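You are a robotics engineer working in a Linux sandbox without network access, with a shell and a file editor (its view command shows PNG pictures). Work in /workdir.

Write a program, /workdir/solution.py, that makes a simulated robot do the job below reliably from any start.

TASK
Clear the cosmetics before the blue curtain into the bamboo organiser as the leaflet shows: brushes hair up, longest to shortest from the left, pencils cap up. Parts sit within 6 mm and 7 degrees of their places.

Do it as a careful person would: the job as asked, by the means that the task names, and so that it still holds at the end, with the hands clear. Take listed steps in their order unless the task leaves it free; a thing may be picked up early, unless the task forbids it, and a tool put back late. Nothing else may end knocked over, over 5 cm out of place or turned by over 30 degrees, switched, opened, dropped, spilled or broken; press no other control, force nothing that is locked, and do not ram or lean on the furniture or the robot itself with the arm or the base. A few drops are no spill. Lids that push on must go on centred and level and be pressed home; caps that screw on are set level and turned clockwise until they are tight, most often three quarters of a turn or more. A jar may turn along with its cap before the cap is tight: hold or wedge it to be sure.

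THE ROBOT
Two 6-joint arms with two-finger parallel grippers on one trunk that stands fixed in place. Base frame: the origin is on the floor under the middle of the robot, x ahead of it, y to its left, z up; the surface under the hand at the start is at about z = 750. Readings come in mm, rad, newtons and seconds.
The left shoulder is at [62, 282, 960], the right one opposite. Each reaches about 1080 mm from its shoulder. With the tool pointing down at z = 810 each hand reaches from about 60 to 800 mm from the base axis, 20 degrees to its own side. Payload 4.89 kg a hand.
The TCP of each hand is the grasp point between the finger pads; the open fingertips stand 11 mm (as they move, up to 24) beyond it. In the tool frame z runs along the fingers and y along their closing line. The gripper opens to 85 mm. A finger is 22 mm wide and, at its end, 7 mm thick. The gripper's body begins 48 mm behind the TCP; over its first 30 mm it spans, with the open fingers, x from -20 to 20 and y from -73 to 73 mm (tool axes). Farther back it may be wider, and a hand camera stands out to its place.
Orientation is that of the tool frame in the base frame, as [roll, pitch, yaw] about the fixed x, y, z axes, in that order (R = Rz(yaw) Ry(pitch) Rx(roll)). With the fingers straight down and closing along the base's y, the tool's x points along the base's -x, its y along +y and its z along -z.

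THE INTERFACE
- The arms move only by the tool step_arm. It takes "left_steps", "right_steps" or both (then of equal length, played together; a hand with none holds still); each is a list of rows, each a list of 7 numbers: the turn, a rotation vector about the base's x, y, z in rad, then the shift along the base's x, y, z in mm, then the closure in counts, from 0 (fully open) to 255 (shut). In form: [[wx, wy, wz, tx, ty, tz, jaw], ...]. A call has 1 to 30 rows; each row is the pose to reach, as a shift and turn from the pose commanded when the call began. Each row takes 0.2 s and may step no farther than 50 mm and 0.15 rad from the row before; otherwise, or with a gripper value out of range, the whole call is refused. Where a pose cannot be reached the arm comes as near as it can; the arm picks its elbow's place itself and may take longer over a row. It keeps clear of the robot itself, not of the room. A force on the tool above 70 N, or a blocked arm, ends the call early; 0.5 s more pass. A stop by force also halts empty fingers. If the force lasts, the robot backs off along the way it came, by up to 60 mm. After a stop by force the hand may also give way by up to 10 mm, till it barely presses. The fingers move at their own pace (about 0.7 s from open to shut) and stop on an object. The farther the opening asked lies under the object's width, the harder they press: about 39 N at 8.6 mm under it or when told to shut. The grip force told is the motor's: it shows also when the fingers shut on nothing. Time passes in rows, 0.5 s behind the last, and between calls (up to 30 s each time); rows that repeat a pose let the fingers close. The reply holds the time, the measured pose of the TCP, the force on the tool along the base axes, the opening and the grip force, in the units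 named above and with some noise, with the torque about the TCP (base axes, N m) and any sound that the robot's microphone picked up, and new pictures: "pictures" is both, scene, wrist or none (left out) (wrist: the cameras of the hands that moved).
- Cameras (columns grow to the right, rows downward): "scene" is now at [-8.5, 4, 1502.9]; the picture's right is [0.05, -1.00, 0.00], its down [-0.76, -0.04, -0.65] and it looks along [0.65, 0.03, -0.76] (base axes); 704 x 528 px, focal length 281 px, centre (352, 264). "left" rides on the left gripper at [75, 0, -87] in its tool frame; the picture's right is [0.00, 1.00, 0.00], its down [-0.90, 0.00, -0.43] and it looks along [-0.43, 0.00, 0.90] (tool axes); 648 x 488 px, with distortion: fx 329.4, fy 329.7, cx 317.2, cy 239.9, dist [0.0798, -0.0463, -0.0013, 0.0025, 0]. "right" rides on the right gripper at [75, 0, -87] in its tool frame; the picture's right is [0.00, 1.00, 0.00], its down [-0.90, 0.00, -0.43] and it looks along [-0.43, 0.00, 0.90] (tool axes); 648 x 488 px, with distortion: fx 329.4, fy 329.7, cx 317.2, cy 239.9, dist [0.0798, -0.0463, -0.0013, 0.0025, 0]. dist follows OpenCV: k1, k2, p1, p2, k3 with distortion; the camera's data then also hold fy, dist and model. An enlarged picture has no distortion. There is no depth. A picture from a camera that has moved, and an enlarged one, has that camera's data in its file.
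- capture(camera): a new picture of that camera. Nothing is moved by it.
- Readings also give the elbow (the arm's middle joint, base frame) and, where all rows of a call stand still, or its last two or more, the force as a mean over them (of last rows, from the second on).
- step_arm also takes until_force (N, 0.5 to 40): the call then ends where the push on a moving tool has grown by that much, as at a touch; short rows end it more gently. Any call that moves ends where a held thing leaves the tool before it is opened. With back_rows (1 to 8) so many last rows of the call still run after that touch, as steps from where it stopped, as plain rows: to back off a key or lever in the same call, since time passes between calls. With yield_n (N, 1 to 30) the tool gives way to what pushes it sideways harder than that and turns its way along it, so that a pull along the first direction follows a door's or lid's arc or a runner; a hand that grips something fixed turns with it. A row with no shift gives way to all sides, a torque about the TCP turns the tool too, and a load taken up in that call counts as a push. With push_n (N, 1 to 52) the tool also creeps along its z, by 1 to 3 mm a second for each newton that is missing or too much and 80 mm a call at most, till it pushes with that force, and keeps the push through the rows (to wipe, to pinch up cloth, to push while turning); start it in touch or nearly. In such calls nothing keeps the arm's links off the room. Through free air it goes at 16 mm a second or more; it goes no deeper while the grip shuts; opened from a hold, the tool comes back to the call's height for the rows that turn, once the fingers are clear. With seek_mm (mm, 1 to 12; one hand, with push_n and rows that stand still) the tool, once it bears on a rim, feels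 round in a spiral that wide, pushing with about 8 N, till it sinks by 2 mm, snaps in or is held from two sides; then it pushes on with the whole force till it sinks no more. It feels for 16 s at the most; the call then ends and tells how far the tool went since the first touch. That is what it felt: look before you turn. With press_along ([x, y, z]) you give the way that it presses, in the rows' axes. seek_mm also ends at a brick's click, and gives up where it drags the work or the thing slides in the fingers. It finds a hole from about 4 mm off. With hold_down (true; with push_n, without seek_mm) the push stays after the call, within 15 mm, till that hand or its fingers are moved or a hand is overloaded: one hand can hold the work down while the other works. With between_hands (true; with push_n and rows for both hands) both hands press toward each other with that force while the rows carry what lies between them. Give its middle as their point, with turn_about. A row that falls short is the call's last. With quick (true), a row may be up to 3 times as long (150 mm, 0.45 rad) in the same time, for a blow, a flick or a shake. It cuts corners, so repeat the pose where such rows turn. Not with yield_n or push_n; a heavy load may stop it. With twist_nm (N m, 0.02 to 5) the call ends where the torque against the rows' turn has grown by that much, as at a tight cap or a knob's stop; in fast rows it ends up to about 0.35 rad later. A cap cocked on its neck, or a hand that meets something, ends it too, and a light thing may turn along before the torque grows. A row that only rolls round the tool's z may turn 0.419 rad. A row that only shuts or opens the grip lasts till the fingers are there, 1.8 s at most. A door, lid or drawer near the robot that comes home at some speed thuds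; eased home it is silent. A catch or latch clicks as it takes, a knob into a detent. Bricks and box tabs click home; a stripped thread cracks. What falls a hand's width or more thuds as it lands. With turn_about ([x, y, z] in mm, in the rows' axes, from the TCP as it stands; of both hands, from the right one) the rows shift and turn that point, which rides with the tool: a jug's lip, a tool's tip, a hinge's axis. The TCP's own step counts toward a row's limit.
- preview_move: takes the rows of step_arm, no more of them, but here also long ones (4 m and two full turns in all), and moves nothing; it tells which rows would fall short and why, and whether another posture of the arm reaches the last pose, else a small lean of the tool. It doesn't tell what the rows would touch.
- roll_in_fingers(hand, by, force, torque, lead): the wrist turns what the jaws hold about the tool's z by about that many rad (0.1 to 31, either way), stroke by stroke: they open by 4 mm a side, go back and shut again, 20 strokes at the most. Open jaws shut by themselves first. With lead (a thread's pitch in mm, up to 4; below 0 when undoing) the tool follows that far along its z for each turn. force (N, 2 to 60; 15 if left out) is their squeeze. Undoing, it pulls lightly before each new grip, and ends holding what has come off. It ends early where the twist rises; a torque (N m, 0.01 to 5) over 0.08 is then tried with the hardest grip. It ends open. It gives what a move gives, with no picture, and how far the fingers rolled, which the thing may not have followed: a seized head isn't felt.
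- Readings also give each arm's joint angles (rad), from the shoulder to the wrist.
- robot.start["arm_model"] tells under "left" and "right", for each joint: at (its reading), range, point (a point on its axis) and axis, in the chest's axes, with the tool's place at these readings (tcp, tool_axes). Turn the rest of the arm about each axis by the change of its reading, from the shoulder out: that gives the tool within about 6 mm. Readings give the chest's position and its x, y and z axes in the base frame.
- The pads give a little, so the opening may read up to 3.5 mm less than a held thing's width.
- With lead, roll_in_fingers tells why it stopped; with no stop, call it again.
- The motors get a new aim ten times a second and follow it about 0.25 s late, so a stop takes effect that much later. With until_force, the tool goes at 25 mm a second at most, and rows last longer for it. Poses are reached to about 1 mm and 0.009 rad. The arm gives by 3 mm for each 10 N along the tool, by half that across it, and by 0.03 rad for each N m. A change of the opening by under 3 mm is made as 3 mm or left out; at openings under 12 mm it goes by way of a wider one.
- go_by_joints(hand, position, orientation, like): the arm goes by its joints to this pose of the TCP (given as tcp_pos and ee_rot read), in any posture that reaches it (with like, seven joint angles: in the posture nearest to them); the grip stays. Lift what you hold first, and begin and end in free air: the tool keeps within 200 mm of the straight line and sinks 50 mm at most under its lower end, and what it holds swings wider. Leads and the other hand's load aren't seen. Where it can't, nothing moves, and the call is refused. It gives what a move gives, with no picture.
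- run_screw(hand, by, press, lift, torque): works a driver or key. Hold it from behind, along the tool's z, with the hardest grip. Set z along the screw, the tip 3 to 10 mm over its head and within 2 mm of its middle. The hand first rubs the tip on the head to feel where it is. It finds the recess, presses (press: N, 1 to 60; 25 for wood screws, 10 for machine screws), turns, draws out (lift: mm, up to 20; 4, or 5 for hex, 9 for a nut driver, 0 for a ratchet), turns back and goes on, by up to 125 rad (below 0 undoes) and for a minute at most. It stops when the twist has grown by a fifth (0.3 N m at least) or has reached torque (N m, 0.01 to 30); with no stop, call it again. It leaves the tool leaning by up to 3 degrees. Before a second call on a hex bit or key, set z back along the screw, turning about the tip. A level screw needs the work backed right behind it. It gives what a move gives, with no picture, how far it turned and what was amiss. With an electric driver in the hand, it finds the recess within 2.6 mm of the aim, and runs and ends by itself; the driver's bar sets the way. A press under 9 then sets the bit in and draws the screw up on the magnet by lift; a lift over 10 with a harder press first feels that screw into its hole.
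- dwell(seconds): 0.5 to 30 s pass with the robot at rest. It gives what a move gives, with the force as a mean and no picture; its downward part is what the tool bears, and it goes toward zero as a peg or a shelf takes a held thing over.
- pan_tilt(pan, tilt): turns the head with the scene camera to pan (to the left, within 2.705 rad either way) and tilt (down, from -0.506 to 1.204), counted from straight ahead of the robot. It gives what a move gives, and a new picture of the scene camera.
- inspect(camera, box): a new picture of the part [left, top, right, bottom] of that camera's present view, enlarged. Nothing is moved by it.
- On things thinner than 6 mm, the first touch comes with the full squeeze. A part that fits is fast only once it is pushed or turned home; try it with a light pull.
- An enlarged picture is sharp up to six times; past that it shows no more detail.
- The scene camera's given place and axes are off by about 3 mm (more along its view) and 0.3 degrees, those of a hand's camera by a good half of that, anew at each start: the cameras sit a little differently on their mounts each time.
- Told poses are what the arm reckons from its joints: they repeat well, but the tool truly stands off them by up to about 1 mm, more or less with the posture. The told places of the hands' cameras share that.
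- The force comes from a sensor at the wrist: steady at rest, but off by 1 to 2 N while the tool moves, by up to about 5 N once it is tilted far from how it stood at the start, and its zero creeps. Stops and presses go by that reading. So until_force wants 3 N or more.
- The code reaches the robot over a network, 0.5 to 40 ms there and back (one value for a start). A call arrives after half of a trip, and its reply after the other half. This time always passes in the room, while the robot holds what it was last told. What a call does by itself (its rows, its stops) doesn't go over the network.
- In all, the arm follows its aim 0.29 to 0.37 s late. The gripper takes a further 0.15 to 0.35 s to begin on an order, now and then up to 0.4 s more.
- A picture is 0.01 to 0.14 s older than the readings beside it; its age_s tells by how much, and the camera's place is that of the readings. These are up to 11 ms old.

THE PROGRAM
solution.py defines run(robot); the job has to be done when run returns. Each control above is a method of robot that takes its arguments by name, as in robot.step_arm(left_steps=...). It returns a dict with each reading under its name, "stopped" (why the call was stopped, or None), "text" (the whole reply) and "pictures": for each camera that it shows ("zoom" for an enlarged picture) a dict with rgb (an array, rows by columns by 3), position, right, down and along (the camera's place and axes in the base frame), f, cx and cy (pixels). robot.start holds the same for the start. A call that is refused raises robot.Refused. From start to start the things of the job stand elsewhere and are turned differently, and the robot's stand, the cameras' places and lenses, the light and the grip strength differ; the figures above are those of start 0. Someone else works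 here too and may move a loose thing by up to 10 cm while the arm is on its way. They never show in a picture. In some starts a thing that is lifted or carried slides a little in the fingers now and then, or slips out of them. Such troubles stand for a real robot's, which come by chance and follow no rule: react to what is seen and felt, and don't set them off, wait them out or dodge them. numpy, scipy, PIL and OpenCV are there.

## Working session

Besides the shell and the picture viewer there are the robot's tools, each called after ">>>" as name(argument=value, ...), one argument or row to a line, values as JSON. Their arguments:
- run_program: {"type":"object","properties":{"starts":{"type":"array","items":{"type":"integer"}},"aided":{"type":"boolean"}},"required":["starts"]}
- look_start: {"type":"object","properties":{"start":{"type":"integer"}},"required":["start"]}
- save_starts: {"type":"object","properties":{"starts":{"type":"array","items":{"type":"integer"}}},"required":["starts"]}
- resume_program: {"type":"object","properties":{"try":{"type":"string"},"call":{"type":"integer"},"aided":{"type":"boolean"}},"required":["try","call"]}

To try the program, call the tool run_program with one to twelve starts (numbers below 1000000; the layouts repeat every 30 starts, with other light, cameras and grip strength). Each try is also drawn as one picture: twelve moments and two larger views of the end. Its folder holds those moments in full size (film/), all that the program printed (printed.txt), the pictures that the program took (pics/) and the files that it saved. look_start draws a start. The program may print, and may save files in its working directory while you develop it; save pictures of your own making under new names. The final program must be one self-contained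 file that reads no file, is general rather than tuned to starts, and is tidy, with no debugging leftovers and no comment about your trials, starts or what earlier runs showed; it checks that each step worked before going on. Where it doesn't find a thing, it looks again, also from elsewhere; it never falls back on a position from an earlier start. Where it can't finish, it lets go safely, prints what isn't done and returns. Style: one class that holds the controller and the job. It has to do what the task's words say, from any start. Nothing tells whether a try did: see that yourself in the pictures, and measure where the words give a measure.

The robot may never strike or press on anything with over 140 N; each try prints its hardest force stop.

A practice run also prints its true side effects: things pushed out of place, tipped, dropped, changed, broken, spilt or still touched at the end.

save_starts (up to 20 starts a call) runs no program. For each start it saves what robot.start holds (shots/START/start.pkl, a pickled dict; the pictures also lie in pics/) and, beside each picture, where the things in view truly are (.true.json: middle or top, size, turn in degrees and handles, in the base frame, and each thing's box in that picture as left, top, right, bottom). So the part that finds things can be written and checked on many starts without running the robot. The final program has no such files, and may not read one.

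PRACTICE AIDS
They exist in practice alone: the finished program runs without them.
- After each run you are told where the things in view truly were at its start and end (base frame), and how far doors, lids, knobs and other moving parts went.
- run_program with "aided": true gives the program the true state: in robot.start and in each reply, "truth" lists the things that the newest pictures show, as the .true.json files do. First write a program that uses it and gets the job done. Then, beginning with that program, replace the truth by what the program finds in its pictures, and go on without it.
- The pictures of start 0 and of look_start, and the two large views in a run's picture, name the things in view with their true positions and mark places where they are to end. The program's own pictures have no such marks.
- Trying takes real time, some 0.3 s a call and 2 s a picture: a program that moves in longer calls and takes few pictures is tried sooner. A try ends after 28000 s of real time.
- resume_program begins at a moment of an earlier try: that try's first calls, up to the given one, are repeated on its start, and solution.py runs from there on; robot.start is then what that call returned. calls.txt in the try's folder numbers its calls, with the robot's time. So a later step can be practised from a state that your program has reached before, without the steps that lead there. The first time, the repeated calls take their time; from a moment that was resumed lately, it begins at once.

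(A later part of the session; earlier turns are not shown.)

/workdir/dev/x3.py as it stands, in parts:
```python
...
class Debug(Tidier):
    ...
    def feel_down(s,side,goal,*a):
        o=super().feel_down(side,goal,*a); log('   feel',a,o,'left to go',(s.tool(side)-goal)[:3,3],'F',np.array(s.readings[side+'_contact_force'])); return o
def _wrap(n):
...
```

```bash
cd /workdir && f(){ awk -v a=$2 -v b=$3 '$1>=a && $1<=b' runs/018_start$1/log.txt | grep -v "   stop" | sed 's/left to go//; s/array//g; s/  */ /g' | cut -c1-150; echo; }; f 0 64 101; f 28 88 118; f 1 116 147
```

```text
 66 82.0 fit_resting powder brush (8, False) d [-0. 0.3 -0.5] score 0.71 share 1.00 true-est [ 0.6 -0.4 -0.1] tilt 87 yaw 91.0
 67 82.0 fit_resting powder brush (1.5, False) d [0. 0. 0.9] score 0.69 share 1.00 true-est [ 0.6 0.5 -0.1] tilt 87 yaw 91.0
 67 82.0 fit_resting powder brush (7, False) d [0. 0. 0.9] score 0.69 share 1.00 true-est [ 0.6 0.5 -0.1] tilt 87 yaw 91.0
 70 88.2 feel (4.5, 4.0) False [ 0.1 0. -0.1] F [-0.7 0.5 0.2]
 71 90.3 feel (0.8,) True [ 0. -0.1 3.3] F [-0.2 0.8 0. ]
 73 92.4 GRASP powder brush True w 12.4 85.3
 76 100.3 fit_held powder brush () d [ 0. -0.1 6. ] score 0.70 share 0.54 true-est [ 0.4 0.5 -6.7] tilt 0 yaw -179.0
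 76 100.3 organiser [-0.3 -0.4 0.1] yaw 0.9 sup 0.96 [560.7 364.5 -0.2]
 79 103.9 feel (1.0, 4.0) False [ 0.1 0. -0. ] F [-1. -0.6 0.3]
 80 107.4 feel (4.0, 7.0) False [-0.6 -0.2 3.5] F [-1.9 -0.7 6.9]
 81 108.6 feel (0.8, 3.0) True [-0.3 -0.1 11.5] F [-1.1 -0.8 2.3]
 83 110.2 fit_held powder brush () d [-0. -0. -0.1] score 0.70 share 0.54 true-est [-0. 0.2 -7.2] tilt 1 yaw -179.0
 83 110.2 organiser [-0. -0.1 -0. ] yaw 0.9 sup 0.96 [560.6 364.4 -0.2]
 86 114.0 feel (1.0, 4.0) False [-0.3 -0.2 -0.3] F [-1.2 -0.7 0.1]
 87 117.6 feel (4.0, 7.0) True [0.1 0. 3.2] F [-0.6 -0.2 1.9]
 89 119.2 fit_held powder brush () d [ 0. -0.2 -0.3] score 0.70 share 0.54 true-est [ 0.2 0.4 -7.1] tilt 1 yaw -180.0
 89 119.2 organiser [ 0.2 -0.1 -0.1] yaw -0.0 sup 0.96 [560.8 364.4 -0.2]
 92 122.8 feel (1.0, 4.0) False [0.5 0. 0.9] F [-0.9 -0.4 0.5]
 93 126.6 feel (4.0, 7.0) True [ 0.1 -0.1 3.1] F [-0.8 -0.7 0.7]
 95 128.2 fit_held powder brush () d [ 0. 0.1 -7.1] score 0.65 share 0.60 true-est [-0.1 -0.3 -0.1] tilt 1 yaw -180.0
 95 128.2 organiser [-0.1 0.2 -0. ] yaw 0.1 sup 0.98 [560.7 364.6 -0.3]
 98 132.0 feel (1.0, 4.0) False [-0.9 0.4 0.1] F [-1.4 -0.4 0. ]
 99 135.4 feel (4.0, 7.0) False [ 0. -0.1 0.5] F [-2.3 -0.8 0.4]
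 100 137.7 feel (0.8, 3.0) True [-0.4 0. 4.4] F [-1.2 -0.7 0.3]
 101 138.9 RELEASE powder brush foot [ 4.8 0.2 -0.5] lean [-0.1 -0. ]
 101 138.9 INSERT powder brush True w 18.9 85.3

 88 131.3 fit_held powder brush () d [-0. 0.2 5.5] score 0.67 share 0.57 true-est [-0.1 -0.7 -6.6] tilt 0 yaw 180.0
 88 131.3 organiser [-0.3 -0.1 -0.4] yaw 1.2 sup 0.97 [711.1 315.2 -0.9]
 91 135.4 feel (1.0, 4.0) False [ 0.7 -0.5 0.2] F [-0.3 1.5 0.1]
 92 138.9 feel (4.0, 7.0) False [-1. 0.6 3.5] F [-1. 1.6 6.8]
 93 140.2 feel (0.8, 3.0) True [-0.2 0.5 11.5] F [-0.2 1.5 0.5]
 95 141.9 fit_held powder brush () d [0. 0.5 1. ] score 0.67 share 0.57 true-est [-0.2 -0.7 -7.4] tilt 1 yaw -180.0
 95 141.9 organiser [ 0.2 -0.4 0.1] yaw 0.1 sup 0.96 [711.4 314.9 -0.7]
 98 145.5 feel (1.0, 4.0) False [0.1 0.2 0.5] F [-0.3 1. 1. ]
 99 149.2 feel (4.0, 7.0) True [-0.4 -0.5 4.2] F [-0.1 1.5 1.4]
 101 150.9 fit_held powder brush () d [-0. -0.1 -0.3] score 0.67 share 0.57 true-est [ 0.1 0.1 -6.9] tilt 1 yaw -180.0
 101 150.9 organiser [-0.2 -0. 0.1] yaw 0.9 sup 0.96 [711.2 314.8 -0.7]
 104 154.8 feel (1.0, 4.0) False [0.5 0.2 0.1] F [ 0.1 1.4 -0.2]
 105 158.5 feel (4.0, 7.0) True [ 0. -0.4 4.1] F [0.2 1. 1.8]
 107 160.2 fit_held powder brush () d [-0. -0.2 0.1] score 0.67 share 0.55 true-est [-0.5 -0.3 -6.8] tilt 1 yaw -180.0
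 107 160.2 organiser [ 0.2 -0. 0.1] yaw -0.8 sup 0.95 [711.3 314.8 -0.6]
 110 164.3 feel (1.0, 4.0) False [-0.2 0.3 -0.4] F [0. 1.3 0.5]
 111 168.0 feel (4.0, 7.0) True [-0.1 -0.3 4. ] F [0. 1.4 1.4]
 113 169.7 fit_held powder brush () d [ 0. 0.4 -0.4] score 0.68 share 0.57 true-est [-0.4 -0.5 -6.7] tilt 1 yaw -180.0
 113 169.7 organiser [-0.1 0.1 -0.3] yaw 0.3 sup 0.99 [711.2 314.9 -0.9]
 116 173.8 feel (1.0, 4.0) False [-0.6 0.1 -0.2] F [1.8 1.2 0.9]
 117 177.4 feel (4.0, 7.0) True [0.9 0.2 4. ] F [1.7 1. 2.3]
 118 179.2 INSERT powder brush False w 12.4 85.2

 118 178.5 fit_held eyeliner brush () d [-0. 0.3 8.9] score 0.77 share 0.71 true-est [ 0.6 1. -8.4] tilt 0 yaw -140.0
 118 178.5 organiser [ 0.4 -0.1 0.1] yaw -1.4 sup 0.71 [662.1 314.8 -1. ]
 121 182.2 feel (1.0, 4.0) False [-0. 0.3 0.1] F [ 4.2 1.2 -4.9]
 122 185.8 feel (4.0, 7.0) True [0.5 0.8 7.4] F [ 4.3 1.1 -4.7]
 124 187.4 fit_held eyeliner brush () d [0. 0.1 0. ] score 0.77 share 0.73 true-est [-0.2 0.6 -8.5] tilt 1 yaw -140.0
 124 187.4 organiser [0.3 0.1 0. ] yaw 0.4 sup 0.81 [662.4 314.9 -0.9]
 127 191.0 feel (1.0, 4.0) False [-0.1 -0.1 -0.4] F [ 3.5 1.2 -4.9]
 128 194.5 feel (4.0, 7.0) True [-0.2 0.3 7.4] F [ 4. 1. -4.8]
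 130 196.1 fit_held eyeliner brush () d [ 0. -0.1 2.9] score 0.77 share 0.71 true-est [ -0.4 -0.2 -11.6] tilt 1 yaw -140.0
 130 196.1 organiser [-0.1 -0.4 -0.3] yaw -0.2 sup 0.83 [662.4 314.5 -1.2]
 133 199.9 feel (1.0, 4.0) False [-0.5 -0.2 0.4] F [ 4.2 1.1 -4.7]
 134 203.2 feel (4.0, 7.0) True [-0. -0.1 10.4] F [ 4.1 1. -4.3]
 136 204.8 fit_held eyeliner brush () d [-0. 0.4 0.3] score 0.74 share 0.77 true-est [ 0.5 0.7 -12.4] tilt 1 yaw -140.0
 136 204.8 organiser [-0.2 0.4 0.2] yaw -0.5 sup 0.81 [662.1 314.9 -1. ]
 139 208.4 feel (1.0, 4.0) False [ 0.4 0.2 -0.5] F [ 3.5 1.3 -4.6]
 140 211.8 feel (4.0, 7.0) True [ 0.3 -0. 10.5] F [ 4.1 1.2 -3.9]
 142 213.4 fit_held eyeliner brush () d [ 0. -0.6 -0.5] score 0.80 share 0.69 true-est [ -1.8 -0.9 -13. ] tilt 2 yaw -140.0
 142 213.4 organiser [0.5 0.1 0.2] yaw 0.4 sup 0.83 [662.6 315.1 -0.8]
 145 217.2 feel (1.0, 4.0) False [-0.1 0. -0.6] F [ 4.2 1.6 -4.9]
 146 220.6 feel (4.0, 7.0) True [-0.1 0.6 11.3] F [ 4.8 1.6 -4.3]
 147 222.2 INSERT eyeliner brush False w 5.2 85.2
```

```bash
cd /workdir && wc -l src/*.py && cat src/a_tables.py src/b_geom.py
```

```text
  134 src/a_tables.py
   84 src/b_geom.py
  406 src/ca_see.py
   98 src/cb_organiser.py
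  210 src/d_body.py
   62 src/e_plan.py
   39 src/g_class.py
  170 src/h_planner.py
   67 src/i_move.py
  215 src/j_look.py
  180 src/k_handle.py
 1665 total
"""Sorts the cosmetics into the bamboo organiser.

The head camera finds the things, the hand cameras measure them before each grip. The left hand
sets everything into its hole; what it cannot take directly is first laid out in front of it.
Lengths are in mm, angles in rad. A pose is a 4 x 4 matrix; a thing's own z runs from its foot
to its top (hair, cap or lid).
"""
import itertools
from collections import namedtuple
from types import SimpleNamespace

import cv2
import numpy as np
from scipy.optimize import least_squares
from scipy.spatial.transform import Rotation

TABLE = 750.0
FLOOR = 755.5  # bottom of the organiser's holes
UP = np.array([0.0, 0.0, 1.0])
SIDES = ('left', 'right')
OTHER = {'left': 'right', 'right': 'left'}
PARKED = {'left': (400, 540, 1120), 'right': (400, -560, 1100)}
CRUISE = 1000.0  # an empty hand travels above everything that may stand on the table
OPEN_AIR = (480.0, 0.0)  # routes give way toward here, off the curtain and the shelf
LIKELY = 0.33  # least quality of a find
PRESENT = 0.36  # least outline score of a thing that is where it was expected
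SNUG = 2.0  # slack under which a grip is taken only for want of a better one
GOOD_GRIP = 2.5  # merit at which a search for something better ends

# The organiser's steps: two corners, from its middle, and the height of the top.
TIERS = (((-100, -170), (2, 170), 768), ((2, -170), (52, 24), 796),
         ((2, 24), (100, 170), 790), ((52, -170), (100, 24), 816))

# Where the hands stand to measure the organiser: place from its middle, yaw and tilt.
LEFT_STANDS = (((-10, -50, 990), 1.1, 0.0), ((-20, 0, 990), 0.0, 0.0),
               ((-35, -60, 920), 0.0, 0.7), ((-20, 20, 990), -1.1, 0.0))
RIGHT_STANDS = (((0, -210, 1000), 1.5, 0.45), ((-110, -190, 1000), 0.8, 0.45))

# Where the left hand stands to see what is in the organiser.
CHECK_STANDS = (((-40, -80, 960), 0.0, 0.75), ((-40, 70, 960), 0.3, 0.75), ((-10, -120, 1010), 0.6, 0.4))

# Corners of the room above the table that the head camera searches, from the organiser's middle.
TABLE_SPAN = ((-128, -170, 750), (200, -170, 800), (-128, -830, 750), (190, -830, 920))

# Points on the table over which the hands search, from the organiser's middle.
STATIONS = ((60, -290, 750), (90, -510, 750), (70, -730, 750))

# The things in the leaflet's order. parts: (upper end, lower radius, upper radius, tint) from
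# the foot up. hole: (x, y, rim height, radius) from the organiser's middle. rest: height of the
# axis at foot and top when lying. grip: the stretch that may be held. turns: how many equal
# turns about its axis fit the leaflet, where the leaflet shows one.
THINGS = {
    'powder brush': dict(
        parts=[(90, 2.8, 6.3, 'mint'), (121, 6.3, 6.1, 'mint'), (161, 6.4, 6.4, 'teal'),
               (184, 8.5, 10.0, 'tan')],
        hole=(77, 4, 816, 7.8), rest=(2.8, 11.4), grip=(90, 140)),
    'eyeliner brush': dict(
        parts=[(90, 1.3, 2.9, 'black'), (130, 2.9, 2.8, 'black'), (161, 2.8, 2.4, 'metal'),
               (172, 2.0, 1.5, None)],
        hole=(77, -27, 816, 4.6), rest=(1.5, 3.8), grip=(78, 135)),
    'eyebrow brush': dict(
        parts=[(120, 5.6, 5.6, 'blue'), (160, 5.2, 3.2, 'blue'), (169, 3.0, 3.0, None)],
        hole=(77, -58, 816, 7.2), rest=(5.6, 5.6), grip=(78, 112)),
    'blush brush': dict(
        parts=[(92, 6.3, 7.0, 'white'), (131, 7.3, 7.5, 'plum'), (163, 9.5, 10.5, 'black')],
        hole=(77, -89, 816, 8.5), rest=(6.3, 7.7), grip=(78, 112)),
    'lip brush': dict(
        parts=[(72, 1.8, 3.7, 'black'), (101, 3.7, 3.5, 'black'), (140, 3.5, 3.5, 'metal'),
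               (151, 3.0, 2.5, None)],
        hole=(77, -120, 816, 5.3), rest=(3.0, 3.8), grip=(76, 122)),
    'eyeshadow brush': dict(
        parts=[(56, 2.2, 4.9, 'black'), (77, 4.9, 4.7, 'black'), (122, 4.8, 4.8, 'metal'),
               (131, 4.5, 4.0, None)],
        hole=(77, -151, 816, 6.5), rest=(4.8, 4.8), grip=(76, 104)),
    'lip balm': dict(
        parts=[(44.5, 7.0, 7.0, 'mint'), (78, 7.0, 7.0, 'mint')], square=True,
        hole=(26, -5, 796, 9.4), rest=(7.0, 7.0), grip=(56, 64), seam=44.5, turns=4),
    'eyeliner pen': dict(
        parts=[(104, 4.2, 4.2, 'black')],
        hole=(26, -55, 796, 5.8), rest=(4.2, 4.2), grip=(56, 84), seam=73),
    'eyebrow pencil': dict(
        parts=[(82, 4.7, 4.7, 'plum')],
        hole=(26, -115, 796, 6.5), rest=(4.7, 4.7), grip=(56, 68), seam=57.5),
    'lip liner': dict(
        parts=[(89, 4.2, 4.2, 'metal')],
        hole=(26, -138, 796, 6.5), rest=(4.2, 4.2), grip=(56, 72), seam=62.5),
    'toner bottle': dict(
        parts=[(130, 24.5, 24.5, 'sky'), (170, 25.3, 25.3, 'sky')],
        hole=(52, 134, 790, 26.2), grip=(96, 116)),
    'lotion pump bottle': dict(
        parts=[(116, 25.0, 25.0, 'sky'), (143, 17.0, 17.0, 'sky'), (152, 4.5, 4.5, None),
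               (165, 10.0, 10.0, 'white')],
        hole=(52, 64, 790, 26.6), grip=(88, 104), nozzle=(36, 159.3), turns=1),
    'face cream jar': dict(
        parts=[(31, 35.0, 35.0, 'lilac'), (48, 36.3, 36.3, None)],
        hole=(-50, 122, 768, 36.5), grip=(40, 44)),
    'cleansing balm jar': dict(
        parts=[(24, 32.0, 32.0, 'teal'), (35, 37.7, 37.4, 'aqua'), (43, 37.4, 33.0, 'aqua'),
               (49, 33.0, 16.0, 'aqua')], lobes=0.037,
        hole=(-50, 30, 768, 33.5), grip=(36, 40)),
    'face powder jar': dict(
        parts=[(29.5, 31.0, 31.0, 'white'), (46.5, 30.5, 30.5, 'white')],
        hole=(-50, -56.5, 768, 32.5), grip=(37, 41)),
    'foundation bottle': dict(
        parts=[(43, 17.0, 17.0, None), (64, 11.3, 11.3, None)], square=True,
        looks=[(10, 0.1, 0.1, None), (39.5, 12.4, 12.4, 'tan'), (41, 12.4, 11.3, 'tan'),
               (64, 11.3, 11.3, None)],
        hole=(-50, -132.5, 768, 25.0), grip=(42, 46), turns=1),
}

# Colours as ranges of (brightness, red, blue, purple), in log units against the bare table.
# Black is told by its contrast with what lies around it.
ANY = (-9, 9)
TINTS = {
    'metal': ((0.45, 9), (-0.25, 9), (-0.12, 9), (-0.05, 9)),
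    'plum': ((-0.4, 0.85), (-0.1, 9), (-0.05, 9), (0.13, 9)),
    'white': ((0.85, 9), (-0.12, 0.06), (-0.1, 0.1), ANY),
    'lilac': ((0.5, 9), (-0.1, 0.06), (0.06, 0.25), ANY),
    'tan': ((0.0, 9), (0.02, 9), (-9, -0.11), ANY),
    'mint': ((0.75, 9), (-0.32, -0.17), (-0.16, 0.01), ANY),
    'teal': ((0.0, 1.2), (-9, -0.33), (-0.2, 0.18), ANY),
    'aqua': ((0.5, 9), (-9, -0.36), (-0.1, 0.3), ANY),
    'sky': ((0.55, 9), (-0.52, -0.26), (0.12, 0.3), ANY),
    'blue': ((0.0, 9), (-9, -0.6), (0.28, 9), ANY),
}

# The order of searching: plain things first, so that they can be masked; look-alikes together.
SEARCH_ORDER = (
    ('toner bottle', 'lotion pump bottle'),
    ('face cream jar', 'cleansing balm jar', 'face powder jar', 'foundation bottle'),
    ('powder brush', 'eyebrow brush', 'blush brush', 'lip balm'),
    ('eyeliner brush', 'lip brush', 'eyeshadow brush', 'eyebrow pencil', 'lip liner'),
    ('eyeliner pen',),
)


# ---------------------------------------------------------------- geometry

def unit(v):
    return v / np.maximum(np.linalg.norm(v, axis=-1, keepdims=True), 1e-9)


def wrap(angle):
    return (angle + np.pi) % (2 * np.pi) - np.pi


def pose(place=(0, 0, 0), turn=(0, 0, 0)):
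    """The pose with this origin, turned by this rotation vector."""
    matrix = np.eye(4)
    matrix[:3, :3] = cv2.Rodrigues(np.array(turn, float))[0]
    matrix[:3, 3] = place
    return matrix


def spin(angle):
    return pose(turn=(0, 0, angle))


def flat_poses(rows):
    """Poses for rows of x, y and yaw."""
    poses = np.tile(np.eye(4), (len(rows), 1, 1))
    poses[:, :3, :3] = Rotation.from_rotvec(rows[:, 2:] * UP).as_matrix()
    poses[:, :2, 3] = rows[:, :2]
    return poses


def shifted(matrix, by):
    moved = matrix.copy()
    moved[..., :3, 3] += by
    return moved


def carry(matrix, points):
    """Points given in the frame of one or many poses, in the outer frame."""
    return np.asarray(points) @ np.swapaxes(matrix[..., :3, :3], -1, -2) + (
        matrix[..., None, :3, 3] if np.ndim(points) > 1 else matrix[..., :3, 3])


def near(poses, other, distance, angle):
    """Whether one or many poses lie within this distance and angle of another."""
    return ((np.linalg.norm(poses[..., :3, 3] - other[:3, 3], axis=-1) < distance)
            & ((poses[..., :3, :3] * other[:3, :3]).sum((-1, -2)) > 1 + 2 * np.cos(angle)))


def tool_pose(place, yaw, tilt=0.0):
    """Fingers down, then tilted toward the yaw's direction; the camera rides behind."""
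    return pose(place, (0, 0, yaw)) @ pose(turn=(0, np.pi - tilt, 0))


def radius_at(thing, s):
    ends = [0] + [part[0] for part in thing.parts]
    knots = np.ravel([(low + 0.01, high) for low, high in zip(ends, ends[1:])])
    return np.interp(s, knots, np.ravel([part[1:3] for part in thing.parts]))


def resting_pose(thing, x, y, yaw):
    """The pose of a thing that lies or stands on the table with its middle at x, y."""
    if not thing.lies:
        return pose((x, y, TABLE), (0, 0, yaw))
    foot, top = thing.rest
    lean = np.pi / 2 - np.arcsin((top - foot) / thing.length)
    return (pose((x, y, TABLE + (foot + top) / 2), (0, 0, yaw)) @ pose(turn=(0, lean, 0))
            @ pose((0, 0, -thing.length / 2)))


def middle(thing, at=None):
    return carry(thing.pose if at is None else at, (0, 0, thing.length / 2))


def heading(thing, at):
    """The yaw of a resting thing."""
    return np.arctan2(*at[1::-1, 2 if thing.lies else 0])


def surroundings(thing, at):
    """The corners of a box that holds a thing with room to spare."""
    wide = 42 if thing.nozzle else 10 + max(max(part[1:3]) for part in thing.parts)
    return carry(at, list(itertools.product((-wide, wide), (-wide, wide), (-6, thing.length + 6))))
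```

```bash
cd /workdir && cat src/ca_see.py src/cb_organiser.py
```

```text
# ---------------------------------------------------------------- pictures

def project(view, points):
    """Pixel positions (array indices) of points in the base frame."""
    local = (points - view.eye) @ view.axes
    depth = np.maximum(local[..., 2], np.hypot(local[..., 0], local[..., 1]) / 6 + 1e-3)
    x, y = local[..., 0] / depth, local[..., 1] / depth
    k1, k2, p1, p2, k3 = view.dist
    r = np.minimum(x * x + y * y, 2.0)
    gain = 1 + r * (k1 + r * (k2 + r * k3))
    u = x * gain + 2 * p1 * x * y + p2 * (r + 2 * x * x)
    v = y * gain + 2 * p2 * x * y + p1 * (r + 2 * y * y)
    return np.stack([u * view.fx + view.cx - 0.5, v * view.fy + view.cy - 0.5], -1)


def sample(image, pixels):
    """The image's values at these pixel positions, zero outside it."""
    flat = pixels.reshape(-1, 2).astype(np.float32)
    padded = np.concatenate([flat, np.zeros((-len(flat) % 1024, 2), np.float32)])
    values = cv2.remap(image, padded.reshape(-1, 1024, 2), None, cv2.INTER_LINEAR)
    return values.reshape(len(padded), -1)[:len(flat)].reshape(pixels.shape[:-1] + image.shape[2:])


def make_view(picture):
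    """A picture with its camera, its edges, and a mask of what is not hidden."""
    rgb = picture['rgb'].astype(np.float32)
    log = np.log(cv2.GaussianBlur(rgb, (0, 0), 0.8) + 12)
    gx, gy = (cv2.Sobel(log, -1, *order) / 8 for order in ((1, 0), (0, 1)))
    return SimpleNamespace(
        eye=np.array(picture['position']),
        axes=np.column_stack([picture['right'], picture['down'], picture['along']]),
        fx=picture['f'], fy=picture.get('fy') or picture['f'], cx=picture['cx'], cy=picture['cy'],
        dist=np.zeros(5) if picture.get('dist') is None else picture['dist'],
        log=log, free=np.ones(rgb.shape[:2], np.float32),
        edges=np.dstack([(gx * gx).mean(2), (gx * gy).mean(2), (gy * gy).mean(2)]))


def remounted(view, mount):
    """The view with its camera shifted and turned in its own axes."""
    return SimpleNamespace(**vars(view) | dict(
        eye=view.eye + view.axes @ mount[:3], axes=view.axes @ pose(turn=mount[3:])[:3, :3]))


def hide(view, points):
    """Marks the part of the picture that something with these corners covers."""
    if ((points - view.eye) @ view.axes[:, 2] > 5).any():
        pixels = np.clip(project(view, points), -4000, 4000).astype(np.int32)
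        hull = cv2.convexHull(pixels)
        cv2.fillConvexPoly(view.free, hull, 0)
        cv2.polylines(view.free, [hull], True, 0, 3)


def hide_thing(view, thing, at):
    hide(view, carry(at, thing.mesh[0][:, ::4].reshape(-1, 3)))


def hide_organiser(view, site):
    for low, high, top in TIERS:
        hide(view, carry(site, list(itertools.product(*zip((*low, TABLE), (*high, top))))))


def hide_hand(view, tool, gap):
    balls = placed_balls(tool[None], hand_balls(gap))[0]
    depths = (balls[:, :3] - view.eye) @ view.axes[:, 2]
    for pixel, depth, radius in zip(project(view, balls[:, :3]), depths, balls[:, 3]):
        if depth > 45:
            cv2.circle(view.free, (int(pixel[0]), int(pixel[1])), int(view.fx * radius / depth) + 2, 0, -1)


def section(thing, radius):
    """The outline of a thing's cross-section where it has this radius."""
    angles = np.linspace(0, 2 * np.pi, 48, endpoint=False)
    ring = np.column_stack([np.cos(angles), np.sin(angles)])
    if thing.square and radius > 0.7 * thing.parts[0][1]:
        ring /= (ring ** 8).sum(1, keepdims=True) ** (1 / 8)
    if radius != thing.parts[0][1]:
        ring *= 1 + thing.lobes * np.cos(3 * angles)[:, None]
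    return radius * ring


def mesh(thing):
    """A thing's visible surface as rings of points, and which of the rings show as lines."""
    knots, tints, low = [(0.0, 0.0)], [], 0.0
    for high, r_low, r_high, tint in thing.looks:
        for knot in (low, r_low), (high, r_high):
            if knot != knots[-1]:
                knots.append(knot)
                tints.append(tint)
        low = high
    knots.append((low, 0.0))
    tints.append(tints[-1])
    ways = unit(np.diff(knots, axis=0))
    lines = ((ways[1:] * ways[:-1]).sum(1) < 0.6) | (np.array(tints[1:]) != np.array(tints[:-1]))
    return np.array([np.column_stack([section(thing, r), np.full(48, s)]) for s, r in knots]), lines


def outline(thing, eye):
    """The edges that a thing shows to an eye in its own frame: middles and vectors."""
    rings, lines = thing.mesh
    onward = np.roll(rings, -1, 1)
    normals = np.cross(onward[:-1] - rings[1:], onward[1:] - rings[:-1])
    faces = (normals * (eye - rings[1:])).sum(-1) > 0
    across = (faces[1:] != faces[:-1]) | (faces[1:] & lines[:, None])
    pieces = [np.stack([rings[1:-1], onward[1:-1]], 2)[across][::2 if thing.lies else 1]]
    for k, j in zip(*np.nonzero(faces != np.roll(faces, 1, 1))):
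        count = int(np.linalg.norm(rings[k + 1, j] - rings[k, j]) / 4) + 2
        line = np.linspace(rings[k, j], rings[k + 1, j], count)
        pieces.append(np.stack([line[:-1], line[1:]], 1))
    pieces = np.concatenate(pieces)
    points = pieces.mean(1)
    seen = points[:, 2] > (thing.depth if thing.stowed else -1)
    for ring in rings[1:-1]:
        share = (ring[0, 2] - points[:, 2]) / (eye[2] - points[:, 2] + 1e-6)
        crossing = points[:, :2] + share[:, None] * (eye[:2] - points[:, :2])
        inner = np.linalg.norm(ring[:, :2], axis=1).min()
        seen &= (share < 1e-3) | (share > 1) | (np.linalg.norm(crossing, axis=1) > inner - 0.3)
    return points[seen], (pieces[:, 1] - pieces[:, 0])[seen]


def edge_scores(view, thing, poses):
    """For each pose, how well the thing's outline lies on edges (0 to 1); the share in view."""
    centre = poses[len(poses) // 2]
    points, vectors = outline(thing, carry(np.linalg.inv(centre), view.eye))
    along = project(view, carry(centre, points + vectors / 2)) - project(
        view, carry(centre, points - vectors / 2))
    weights = np.linalg.norm(along, axis=1)
    tx, ty = unit(along).T
    pixels = project(view, carry(poses, points))
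    edges = sample(view.edges, pixels)
    across = (edges * np.column_stack([ty * ty, -2 * tx * ty, tx * tx])).sum(-1)
    strength = np.sqrt(np.maximum(2 * across - edges[..., 0] - edges[..., 2], 0))
    free = sample(view.free, pixels)
    seen = free[len(poses) // 2] @ weights
    evidence = (strength / (strength + 0.06) - PRESENT) * free  # what is hidden tells nothing
    return PRESENT + evidence @ weights / max(seen, 0.2 * weights.sum()), seen / weights.sum()


def fit_outline(view, thing, pose_of, *stages):
    """Searches the parameters of pose_of (in mm), within the spans of one stage after the other.

    Returns the pose with the best outline, its score and the share of the outline in view.
    """
    reach = np.max(stages, 0).astype(float)
    best = np.zeros(len(reach))
    step = max(1.3 * np.linalg.norm(middle(thing, pose_of(best[None])[0]) - view.eye) / view.fx, 0.55)
    rounds = [(np.array(spans), step) for spans in stages]
    for spans, step in rounds + [(np.minimum(reach, step), step / 2), (np.minimum(reach, step / 3), step / 6)]:
        axes = [step * np.arange(-count, count + 1) for count in np.ceil(spans / step - 1e-6)]
        trials = best + np.array(list(itertools.product(*axes)))
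        scores, share = edge_scores(view, thing, pose_of(trials))
        pick = np.argmax(scores - 0.01 * ((trials / (reach + 1e-6)) ** 2).sum(1))
        best = trials[pick]
    return pose_of(best[None])[0], scores[pick], share


class Thing:
    """One of the cosmetics: its row of THINGS, and what is known of it now."""

    square, lobes, seam, turns, nozzle, rest = False, 0.0, None, 0, None, None

    def __init__(self, name):
        self.name, self.looks = name, THINGS[name]['parts']
        vars(self).update(THINGS[name])
        self.length, self.lies, self.mesh = self.parts[-1][0], self.rest is not None, mesh(self)
        self.depth = self.hole[2] - FLOOR
        self.pose = None  # where it rests, if that is known
        self.held = None  # its pose in the tool frame while it is carried
        self.measured = False  # whether a hand's camera has made out its place and turn
        self.stowed = False
        self.decoys = []  # places where something else was taken for it


def tint_maps(view, grid):
    """For each tint, how well each pixel matches it (0 to 1); grid holds points of the table."""
    red, green, blue = cv2.split(view.log)
    features = np.dstack([(red + green + blue) / 3, red - green, blue - green,
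                          red - green + 0.4 * (blue - green)])
    points = grid[::4, ::4].reshape(-1, 3)
    pixels = project(view, points)
    shown = sample(view.free, pixels) > 0.99
    if shown.sum() < 30:
        return None
    features -= np.median(sample(features, pixels[shown]), 0)
    maps, softness = {}, np.array([0.35, 0.09, 0.09, 0.1], np.float32)
    for tint, ranges in TINTS.items():
        low, high = np.array(ranges, np.float32).T
        maps[tint] = (1 - np.maximum(low - features, features - high).clip(0) / softness).clip(0).prod(2)
    per_mm = view.fx / np.median(np.linalg.norm(points[shown] - view.eye, axis=1))
    thin, wide, broad = (2 * int(half * per_mm) + 3 for half in (1.6, 3.5, 16))
    light = cv2.morphologyEx(features[..., 0] * view.free, cv2.MORPH_OPEN, np.ones((thin, thin)))
    around = cv2.medianBlur((128 + 80 * light.clip(-1.5, 0.3)).astype(np.uint8), broad)
    unshaded = 0.3 + 0.7 * cv2.erode(view.free, np.ones((wide, wide)))
    maps['black'] = (((around.astype(np.float32) - 128) / 80 - light) / 0.45).clip(0, 1) * unshaded
    return maps


def probes(thing):
    """Points on and beside a thing, its x toward the eye, each with a tint and a weight."""
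    found, low = [], 0.0

    def slice_at(s, r, tint, weight):
        if thing.lies:
            found.append(((0, 0, s), tint, weight))
        else:
            found.extend(((r * np.cos(a), r * np.sin(a), s), tint, weight / 3) for a in (-1, 0, 1))
        beside = 1.3 * r + 3 if thing.lies else r + 5 + 4 * thing.square
        found.extend(((0, y, s), tint, -weight / (2 if thing.lies else 4)) for y in (beside, -beside))

    for high, r_low, r_high, tint in thing.looks:
        count = max(2, round((high - low) / 8))
        for share in (np.arange(count) + 0.5) / count if tint else ():
            slice_at(low + share * (high - low), r_low + share * (r_high - r_low), tint, 1.0)
        low = high
    first, last = thing.looks[0], thing.looks[-1]
    if thing.lies:
        for beyond in (5, 10):
            slice_at(-beyond, first[1], first[3], -1.0)
            slice_at(low + beyond, last[2], last[3], -1.0 if last[3] else 0)
    else:
        for a in (-0.7, 0, 0.7):
            way = np.array([np.cos(a), np.sin(a), 0])
            found += [(way * (first[1] + 6), first[3], -0.5), (low * UP - way * (last[2] + 7), last[3], -0.4),
                      (low * UP - way * last[2] * 0.7, last[3], 0.7)]
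    groups = {}
    for point, tint, weight in found:
        if tint:
            groups.setdefault(tint, []).append((np.array(point, float), weight))
    return groups


def blend(scores, groups):
    """One score from those of a thing's tints; a thing must show all of them."""
    sizes = {tint: sum(w for point, w in marks if w >= 0.6 or 0.3 < w < 0.4) for tint, marks in groups.items()}
    total = sum(np.sqrt(size) for size in sizes.values())
    return np.exp(sum(np.log(np.clip(scores[tint] / size, 0.1, 1)) * float(np.sqrt(size) / total)
                      for tint, size in sizes.items()))


def search_table(view, maps, thing, grid):
    """The places on a grid of table points (2 mm apart) that look most like the thing."""
    groups = probes(thing)
    rows, columns = grid.shape[:2]
    best, yaws = np.zeros((rows, columns), np.float32), np.zeros((rows, columns))
    if thing.lies:
        pixels = project(view, grid + UP * np.mean(thing.rest))
        plans = {tint: np.pad(sample(cv2.GaussianBlur(maps[tint] * view.free, (0, 0), 1), pixels), 60)
                 for tint in groups}
        for yaw in np.arange(0, np.pi if thing.seam else 2 * np.pi, 4.0 / thing.length):
            at = resting_pose(thing, 0, 0, yaw)
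            scores = {tint: np.zeros_like(best) for tint in groups}
            for tint, marks in groups.items():
                for point, weight in marks:
                    i, j = np.rint(carry(at, point)[:2] / 2).astype(int) + 60
                    scores[tint] += weight * plans[tint][i:i + rows, j:j + columns]
            score = blend(scores, groups)
            score[:int(abs(np.cos(yaw)) * thing.length / 6) + 2] = 0  # it would hang over the edge
            yaws[score > best] = yaw
            best = np.maximum(best, score)
    else:
        toward = unit((view.eye - grid) * (1, 1, 0))
        aside = np.cross(UP, toward)
        seen = {tint: maps[tint] * view.free for tint in groups}
        best = blend({tint: sum(w * sample(seen[tint], project(view, grid + x * toward + y * aside + z * UP))
                                for (x, y, z), w in marks) for tint, marks in groups.items()}, groups)
    peaks = []
    for _ in range(6):
        i, j = np.unravel_index(best.argmax(), best.shape)
        at = resting_pose(thing, *grid[i, j, :2], yaws[i, j])
        if best[i, j] < 0.25:
            break
        peaks.append((float(best[i, j]), at))
        local = carry(np.linalg.inv(at), grid)
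        best[(np.hypot(local[..., 0] * (not thing.lies), local[..., 1]) < (8 if thing.lies else 25))
             & (np.abs(local[..., 2] - thing.length / 2) < thing.length / 2 + 5)] = 0
    return peaks


def fit_resting(view, thing, at, span, any_turn=True):
    """Refines the pose of a thing on the table. Returns it, its score and the share in view."""
    centre, way = middle(thing, at), unit(at[:3, 2 if thing.lies else 0] * (1, 1, 0))
    lever = thing.length / 2 if thing.lies else 3.0 if thing.lobes else 12.0

    def pose_of(rows):
        turns = flat_poses(rows / lever)
        along = turns[:, :3, :3] @ way if thing.lies else way
        turns[:, :3, 3] = centre + rows[:, :1] * along + rows[:, 1:2] * np.cross(UP, way)
        return turns @ shifted(at, -centre)

    if thing.lies:
        return fit_outline(view, thing, pose_of, (0, span, span), (2.5 * span, 0, 0), (1, 1, 1))
    if not (thing.lobes or thing.square):
        return fit_outline(view, thing, pose_of, (span, span, 0))
    if not any_turn:
        return fit_outline(view, thing, pose_of, (span, span, 0), (1, 1, 1))
    turn = 1.05 if thing.lobes else 0.8
    return fit_outline(view, thing, pose_of, (span, span, 0), (2.5, 2.5, turn * lever), (1, 1, 1))


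def fit_held(view, thing, tool):
    """Refines the pose of a thing that may have slid in the fingers."""
    at = tool @ thing.held
    ways = np.array([at[:3, 2], tool[:3, 1], np.cross(tool[:3, 1], at[:3, 2])])

    def pose_of(rows):
        return shifted(np.tile(at, (len(rows), 1, 1)), rows @ ways)

    return fit_outline(view, thing, pose_of, (20, 2, 0) if thing.lies else (10, 2, 3))


def fit_leaning(view, thing, at):
    """Refines the pose of a thing that stands in its hole and may lean there."""
    def pose_of(rows):
        leans = np.tile(np.eye(4), (len(rows), 1, 1))
        leans[:, :3, :3] = Rotation.from_rotvec(rows * (1, 1, 0) / thing.length).as_matrix()
        return at @ leans

    if not thing.lies:
        return fit_resting(view, thing, at, 2.5, False)
    return fit_outline(view, thing, pose_of, (0.09 * thing.length, 0.09 * thing.length, 0))


def overlap(thing, at, other, other_at):
    """Whether two things at these poses would largely take up the same room."""
    shares = [np.mean(slack(placed_balls(a_at[None], thing_balls(a))[0][:, None],
                            thing_solids(b, b_at, 0)) < -1)
              for a, a_at, b, b_at in ((thing, at, other, other_at), (other, other_at, thing, at))]
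    return max(shares) > 0.3


def reversed_pose(thing, at):
    """A lying thing's pose, end for end."""
    return resting_pose(thing, *middle(thing, at)[:2], heading(thing, at) + np.pi)


def candidates(view, maps, thing, grid):
    """Yields poses at which a picture may show the thing, each with its quality."""
    for match, at in search_table(view, maps, thing, grid):
        if all(np.linalg.norm(middle(thing, at) - decoy) > 12 for decoy in thing.decoys):
            fits = [fit_resting(view, thing, at, 4)]
            if thing.lies and not thing.seam and len(probes(thing)) == 1:
                fits.append(fit_resting(view, thing, reversed_pose(thing, at), 5))
            at, score, share = max(fits, key=lambda fit: fit[1])
            yield thing, at, np.sqrt(match * min(share + 0.15, 1)) * score


def identify(views, group, grid):
    """The likeliest poses of these things in some pictures, no two on the same spot."""
    tinted, choices = [(view, tint_maps(view, grid)) for view in views], []
    for thing in group:
        found = [one for view, maps in tinted if maps for one in candidates(view, maps, thing, grid)]
        found.sort(key=lambda one: -one[2])
        choices.append([one for one in found[:4] if one[2] > LIKELY] + [None])
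    clashes = {(id(a), id(b)) for ones, others in itertools.combinations(choices, 2)
               for a in ones[:-1] for b in others[:-1] if overlap(*a[:2], *b[:2])}
    picks = ([one for one in pick if one] for pick in itertools.product(*choices))
    return max((pick for pick in picks
                if not any((id(a), id(b)) in clashes for a, b in itertools.combinations(pick, 2))),
               key=lambda pick: sum(one[2] - LIKELY for one in pick))


def cap_evidence(view, thing, at):
    """Above 0 where a pencil's print lies toward this pose's foot and its seam toward the top."""
    toward = unit(carry(np.linalg.inv(at), view.eye) * (1, 1, 0))
    angles = np.linspace(-0.9, 0.9, 19)[:, None]
    arc = thing.parts[0][1] * (np.cos(angles) * toward + np.sin(angles) * np.cross(UP, toward))
    along = np.linspace(0, thing.length, 4 * int(thing.length) + 1)
    strip = sample(view.log, project(view, carry(at, arc[:, None] + along[:, None] * UP))).mean(2)
    strip = cv2.GaussianBlur(strip, (0, 0), 1.2)
    busy = np.abs(np.gradient(strip, axis=1)).mean(0)
    groove = np.median(cv2.blur(strip, (15, 1)) - strip, 0)
    printed, seam = np.abs(along / thing.length - 0.3) < 0.11, np.abs(along - thing.seam) < 2
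    print_ratio = np.log(np.median(busy[printed]) / np.median(busy[printed[::-1]]))
    if abs(print_ratio) > 0.5:
        return print_ratio
    return 10 * (groove[seam].max() - groove[seam[::-1]].max())


def nozzle_turn(view, thing, at):
    """The turn about its axis that lays a pump bottle's nozzle on the white streak, or None."""
    reach, height = thing.nozzle
    turns = np.arange(-np.pi, np.pi, 0.01)
    poses = at @ flat_poses(turns[:, None] * UP)
    lines = [[(x, y, height - 2.5 * (x / reach) ** 3) for x in np.linspace(15, reach - 2, 10)]
             for y in (-1.5, 0, 1.5, -4.5, 4.5)]
    pixels = project(view, carry(poses, np.reshape(lines, (-1, 3)))).reshape(len(turns), 5, -1, 2)
    reds, free = sample(view.log[..., 0], pixels), sample(view.free, pixels) > 0.99
    contrast = np.minimum(reds[:, :3].mean(1)[:, None] - reds[:, 3:], 0.8).mean(1) * free.all(1)
    scores = contrast.mean(1)
    peak = turns[scores.argmax()]
    top = (scores - 0.8 * scores.max()).clip(0) * (np.abs(wrap(turns - peak)) < 0.2)
    return peak + top @ wrap(turns - peak) / top.sum() if scores.max() > 0.3 else None


def turned_right(view, thing, at):
    """A resting thing's pose with its cap, nozzle or front the right way round, or None."""
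    if thing.seam:
        evidence = cap_evidence(view, thing, at)
        return None if abs(evidence) < 0.1 else at if evidence > 0 else reversed_pose(thing, at)
    if thing.nozzle:
        turn = nozzle_turn(view, thing, at)
        return None if turn is None else at @ spin(turn)
    if thing.square:
        return at @ spin(-np.pi / 2 * np.round(heading(thing, at) / (np.pi / 2)))
    return at


# ---------------------------------------------------------------- seeing the organiser

def find_bamboo(view):
    """The organiser's rough pose, from where its colour fills its shape, or None."""
    red, green, blue = cv2.split(view.log)
    wood = ((red - blue > 0.42) & (green - blue > 0.25) & (red > green) & (red > 4.3))
    wood = cv2.GaussianBlur(wood.astype(np.float32), (0, 0), 1)
    inside = np.array([(x, y, top) for low, high, top in TIERS
                       for x in np.linspace(low[0] + 5, high[0] - 5, 3)
                       for y in np.linspace(low[1] + 5, high[1] - 5, 7)])
    around = np.array([(x, y, z) for x, z in ((-110, TABLE), (114, 816)) for y in range(-160, 161, 20)]
                      + [(x, y, TABLE + 20 * (y > 0)) for x in range(-90, 1, 10) for y in (-182, 182)])
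    best, spans = np.array([600.0, 300.0, 0.0]), np.array([300, 400, 0.3])
    for counts in (41, 55, 5), (13, 13, 13), (9, 9, 9):
        trials = best + np.array(list(itertools.product(*map(np.linspace, -spans, spans, counts))))
        poses = flat_poses(trials)
        scores = (sample(wood, project(view, carry(poses, inside))).mean(1)
                  - 0.7 * sample(wood, project(view, carry(poses, around))).mean(1))
        best, spans = trials[scores.argmax()], spans * 2.6 / (np.array(counts) - 1)
    return poses[scores.argmax()] if scores.max() > 0.35 else None


def organiser_edges(eye):
    """Points on the organiser's edges for an eye in its frame, and the way to the lighter side."""
    angles = np.linspace(0, 2 * np.pi, 24, endpoint=False)
    outward = np.column_stack([np.cos(angles), np.sin(angles), 0 * angles])
    holes = [spec['hole'] for spec in THINGS.values() if spec['hole'][2] > TIERS[0][2]]
    points = [(x, y, rim - 1) + radius * outward for x, y, rim, radius in holes]
    ways = [outward] * len(holes)
    for (low, high, top), axis, sign in itertools.product(TIERS, (0, 1), (-1, 1)):
        edge = (low if sign < 0 else high)[axis]
        if sign * edge == (100, 170)[axis]:
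            line = np.linspace((*low, top), (*high, top), int(high[1 - axis] - low[1 - axis]) // 6)[1:-1]
            line[:, axis] = edge
            if sign * (eye[axis] - edge) > 0:
                line[:, 2] = TABLE
            points.append(line)
            ways.append(np.tile(-sign * np.eye(3)[axis], (len(line), 1)))
    return np.concatenate(points), np.concatenate(ways)


def match_edges(view, site, reach):
    """Pairs the organiser's edge points with the steps to light that lie within reach of them."""
    points, ways = organiser_edges(carry(np.linalg.inv(site), view.eye))
    offsets = np.linspace(-reach, reach, 61)
    lines = carry(site, points[:, None] + offsets[:, None] * ways[:, None])
    pixels = project(view, lines)
    run = pixels[:, -1] - pixels[:, 0]
    reds = np.exp(sample(view.log[..., 0], pixels) / 2)
    slopes = np.gradient(reds, offsets, axis=1) / reds.mean(1, keepdims=True)
    slopes /= np.maximum(np.linalg.norm(run, axis=1) / reach / 2, 0.5)[:, None]
    peaks, rows = slopes.argmax(1), np.arange(len(points))
    shown = (sample(view.free, pixels) > 0.99).all(1)
    found = shown & (slopes[rows, peaks] > 0.035) & (peaks > 0) & (peaks < 60)
    tangents = np.cross(UP, ways)
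    along = unit(project(view, carry(site, points + tangents)) - project(view, carry(site, points)))
    across = along[:, ::-1] * (1, -1) * (np.linalg.norm(lines[:, 30] - view.eye, axis=1) / view.fx)[:, None]
    return SimpleNamespace(points=points[found], pixels=pixels[rows, peaks][found],
                           across=across[found], shown=shown.sum())


def fit_organiser(views, site, site_spread, mount_spread, reaches):
    """Fits the organiser's pose and the camera's mount; the spreads tell how far each may be off.

    Returns both, and the least share of the edges in any view that the fit explains.
    """
    spreads = np.r_[site_spread, np.multiply(mount_spread, (1, 1, 1.6, 0.002, 0.002, 0.002)),
                    np.full(3 * len(views), 0.25 * (len(views) > 1))]

    def state(x):
        change = x * spreads
        cameras = [remounted(view, change[4:10] + np.r_[stray, 0, 0, 0])
                   for view, stray in zip(views, change[10:].reshape(-1, 3))]
        return site @ pose(change[:3], change[3] * UP), change[4:10], cameras

    def misses(x):
        at, _, cameras = state(x)
        return [((project(camera, carry(at, match.points)) - match.pixels) * match.across).sum(1)
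                for camera, match in zip(cameras, matches)]

    def residuals(x):
        miss = np.concatenate(misses(x))
        return np.r_[1.5 * miss / (1 + (miss / 0.3) ** 2) ** 0.3, x]

    x = np.zeros(len(spreads))
    for reach in reaches:
        at, _, cameras = state(x)
        matches = [match_edges(camera, at, reach) for camera in cameras]
        x = least_squares(residuals, x, max_nfev=12).x
    support = min(((np.abs(miss) < 0.7).sum() + 0.3 * max(30 - match.shown, 0)) / max(match.shown, 30)
                  for miss, match in zip(misses(x), matches))
    return *state(x)[:2], support


def organiser_corners(site):
    return carry(site, [(x, y, top) for low, high, top in TIERS for x, y in itertools.product(*zip(low, high))])
```

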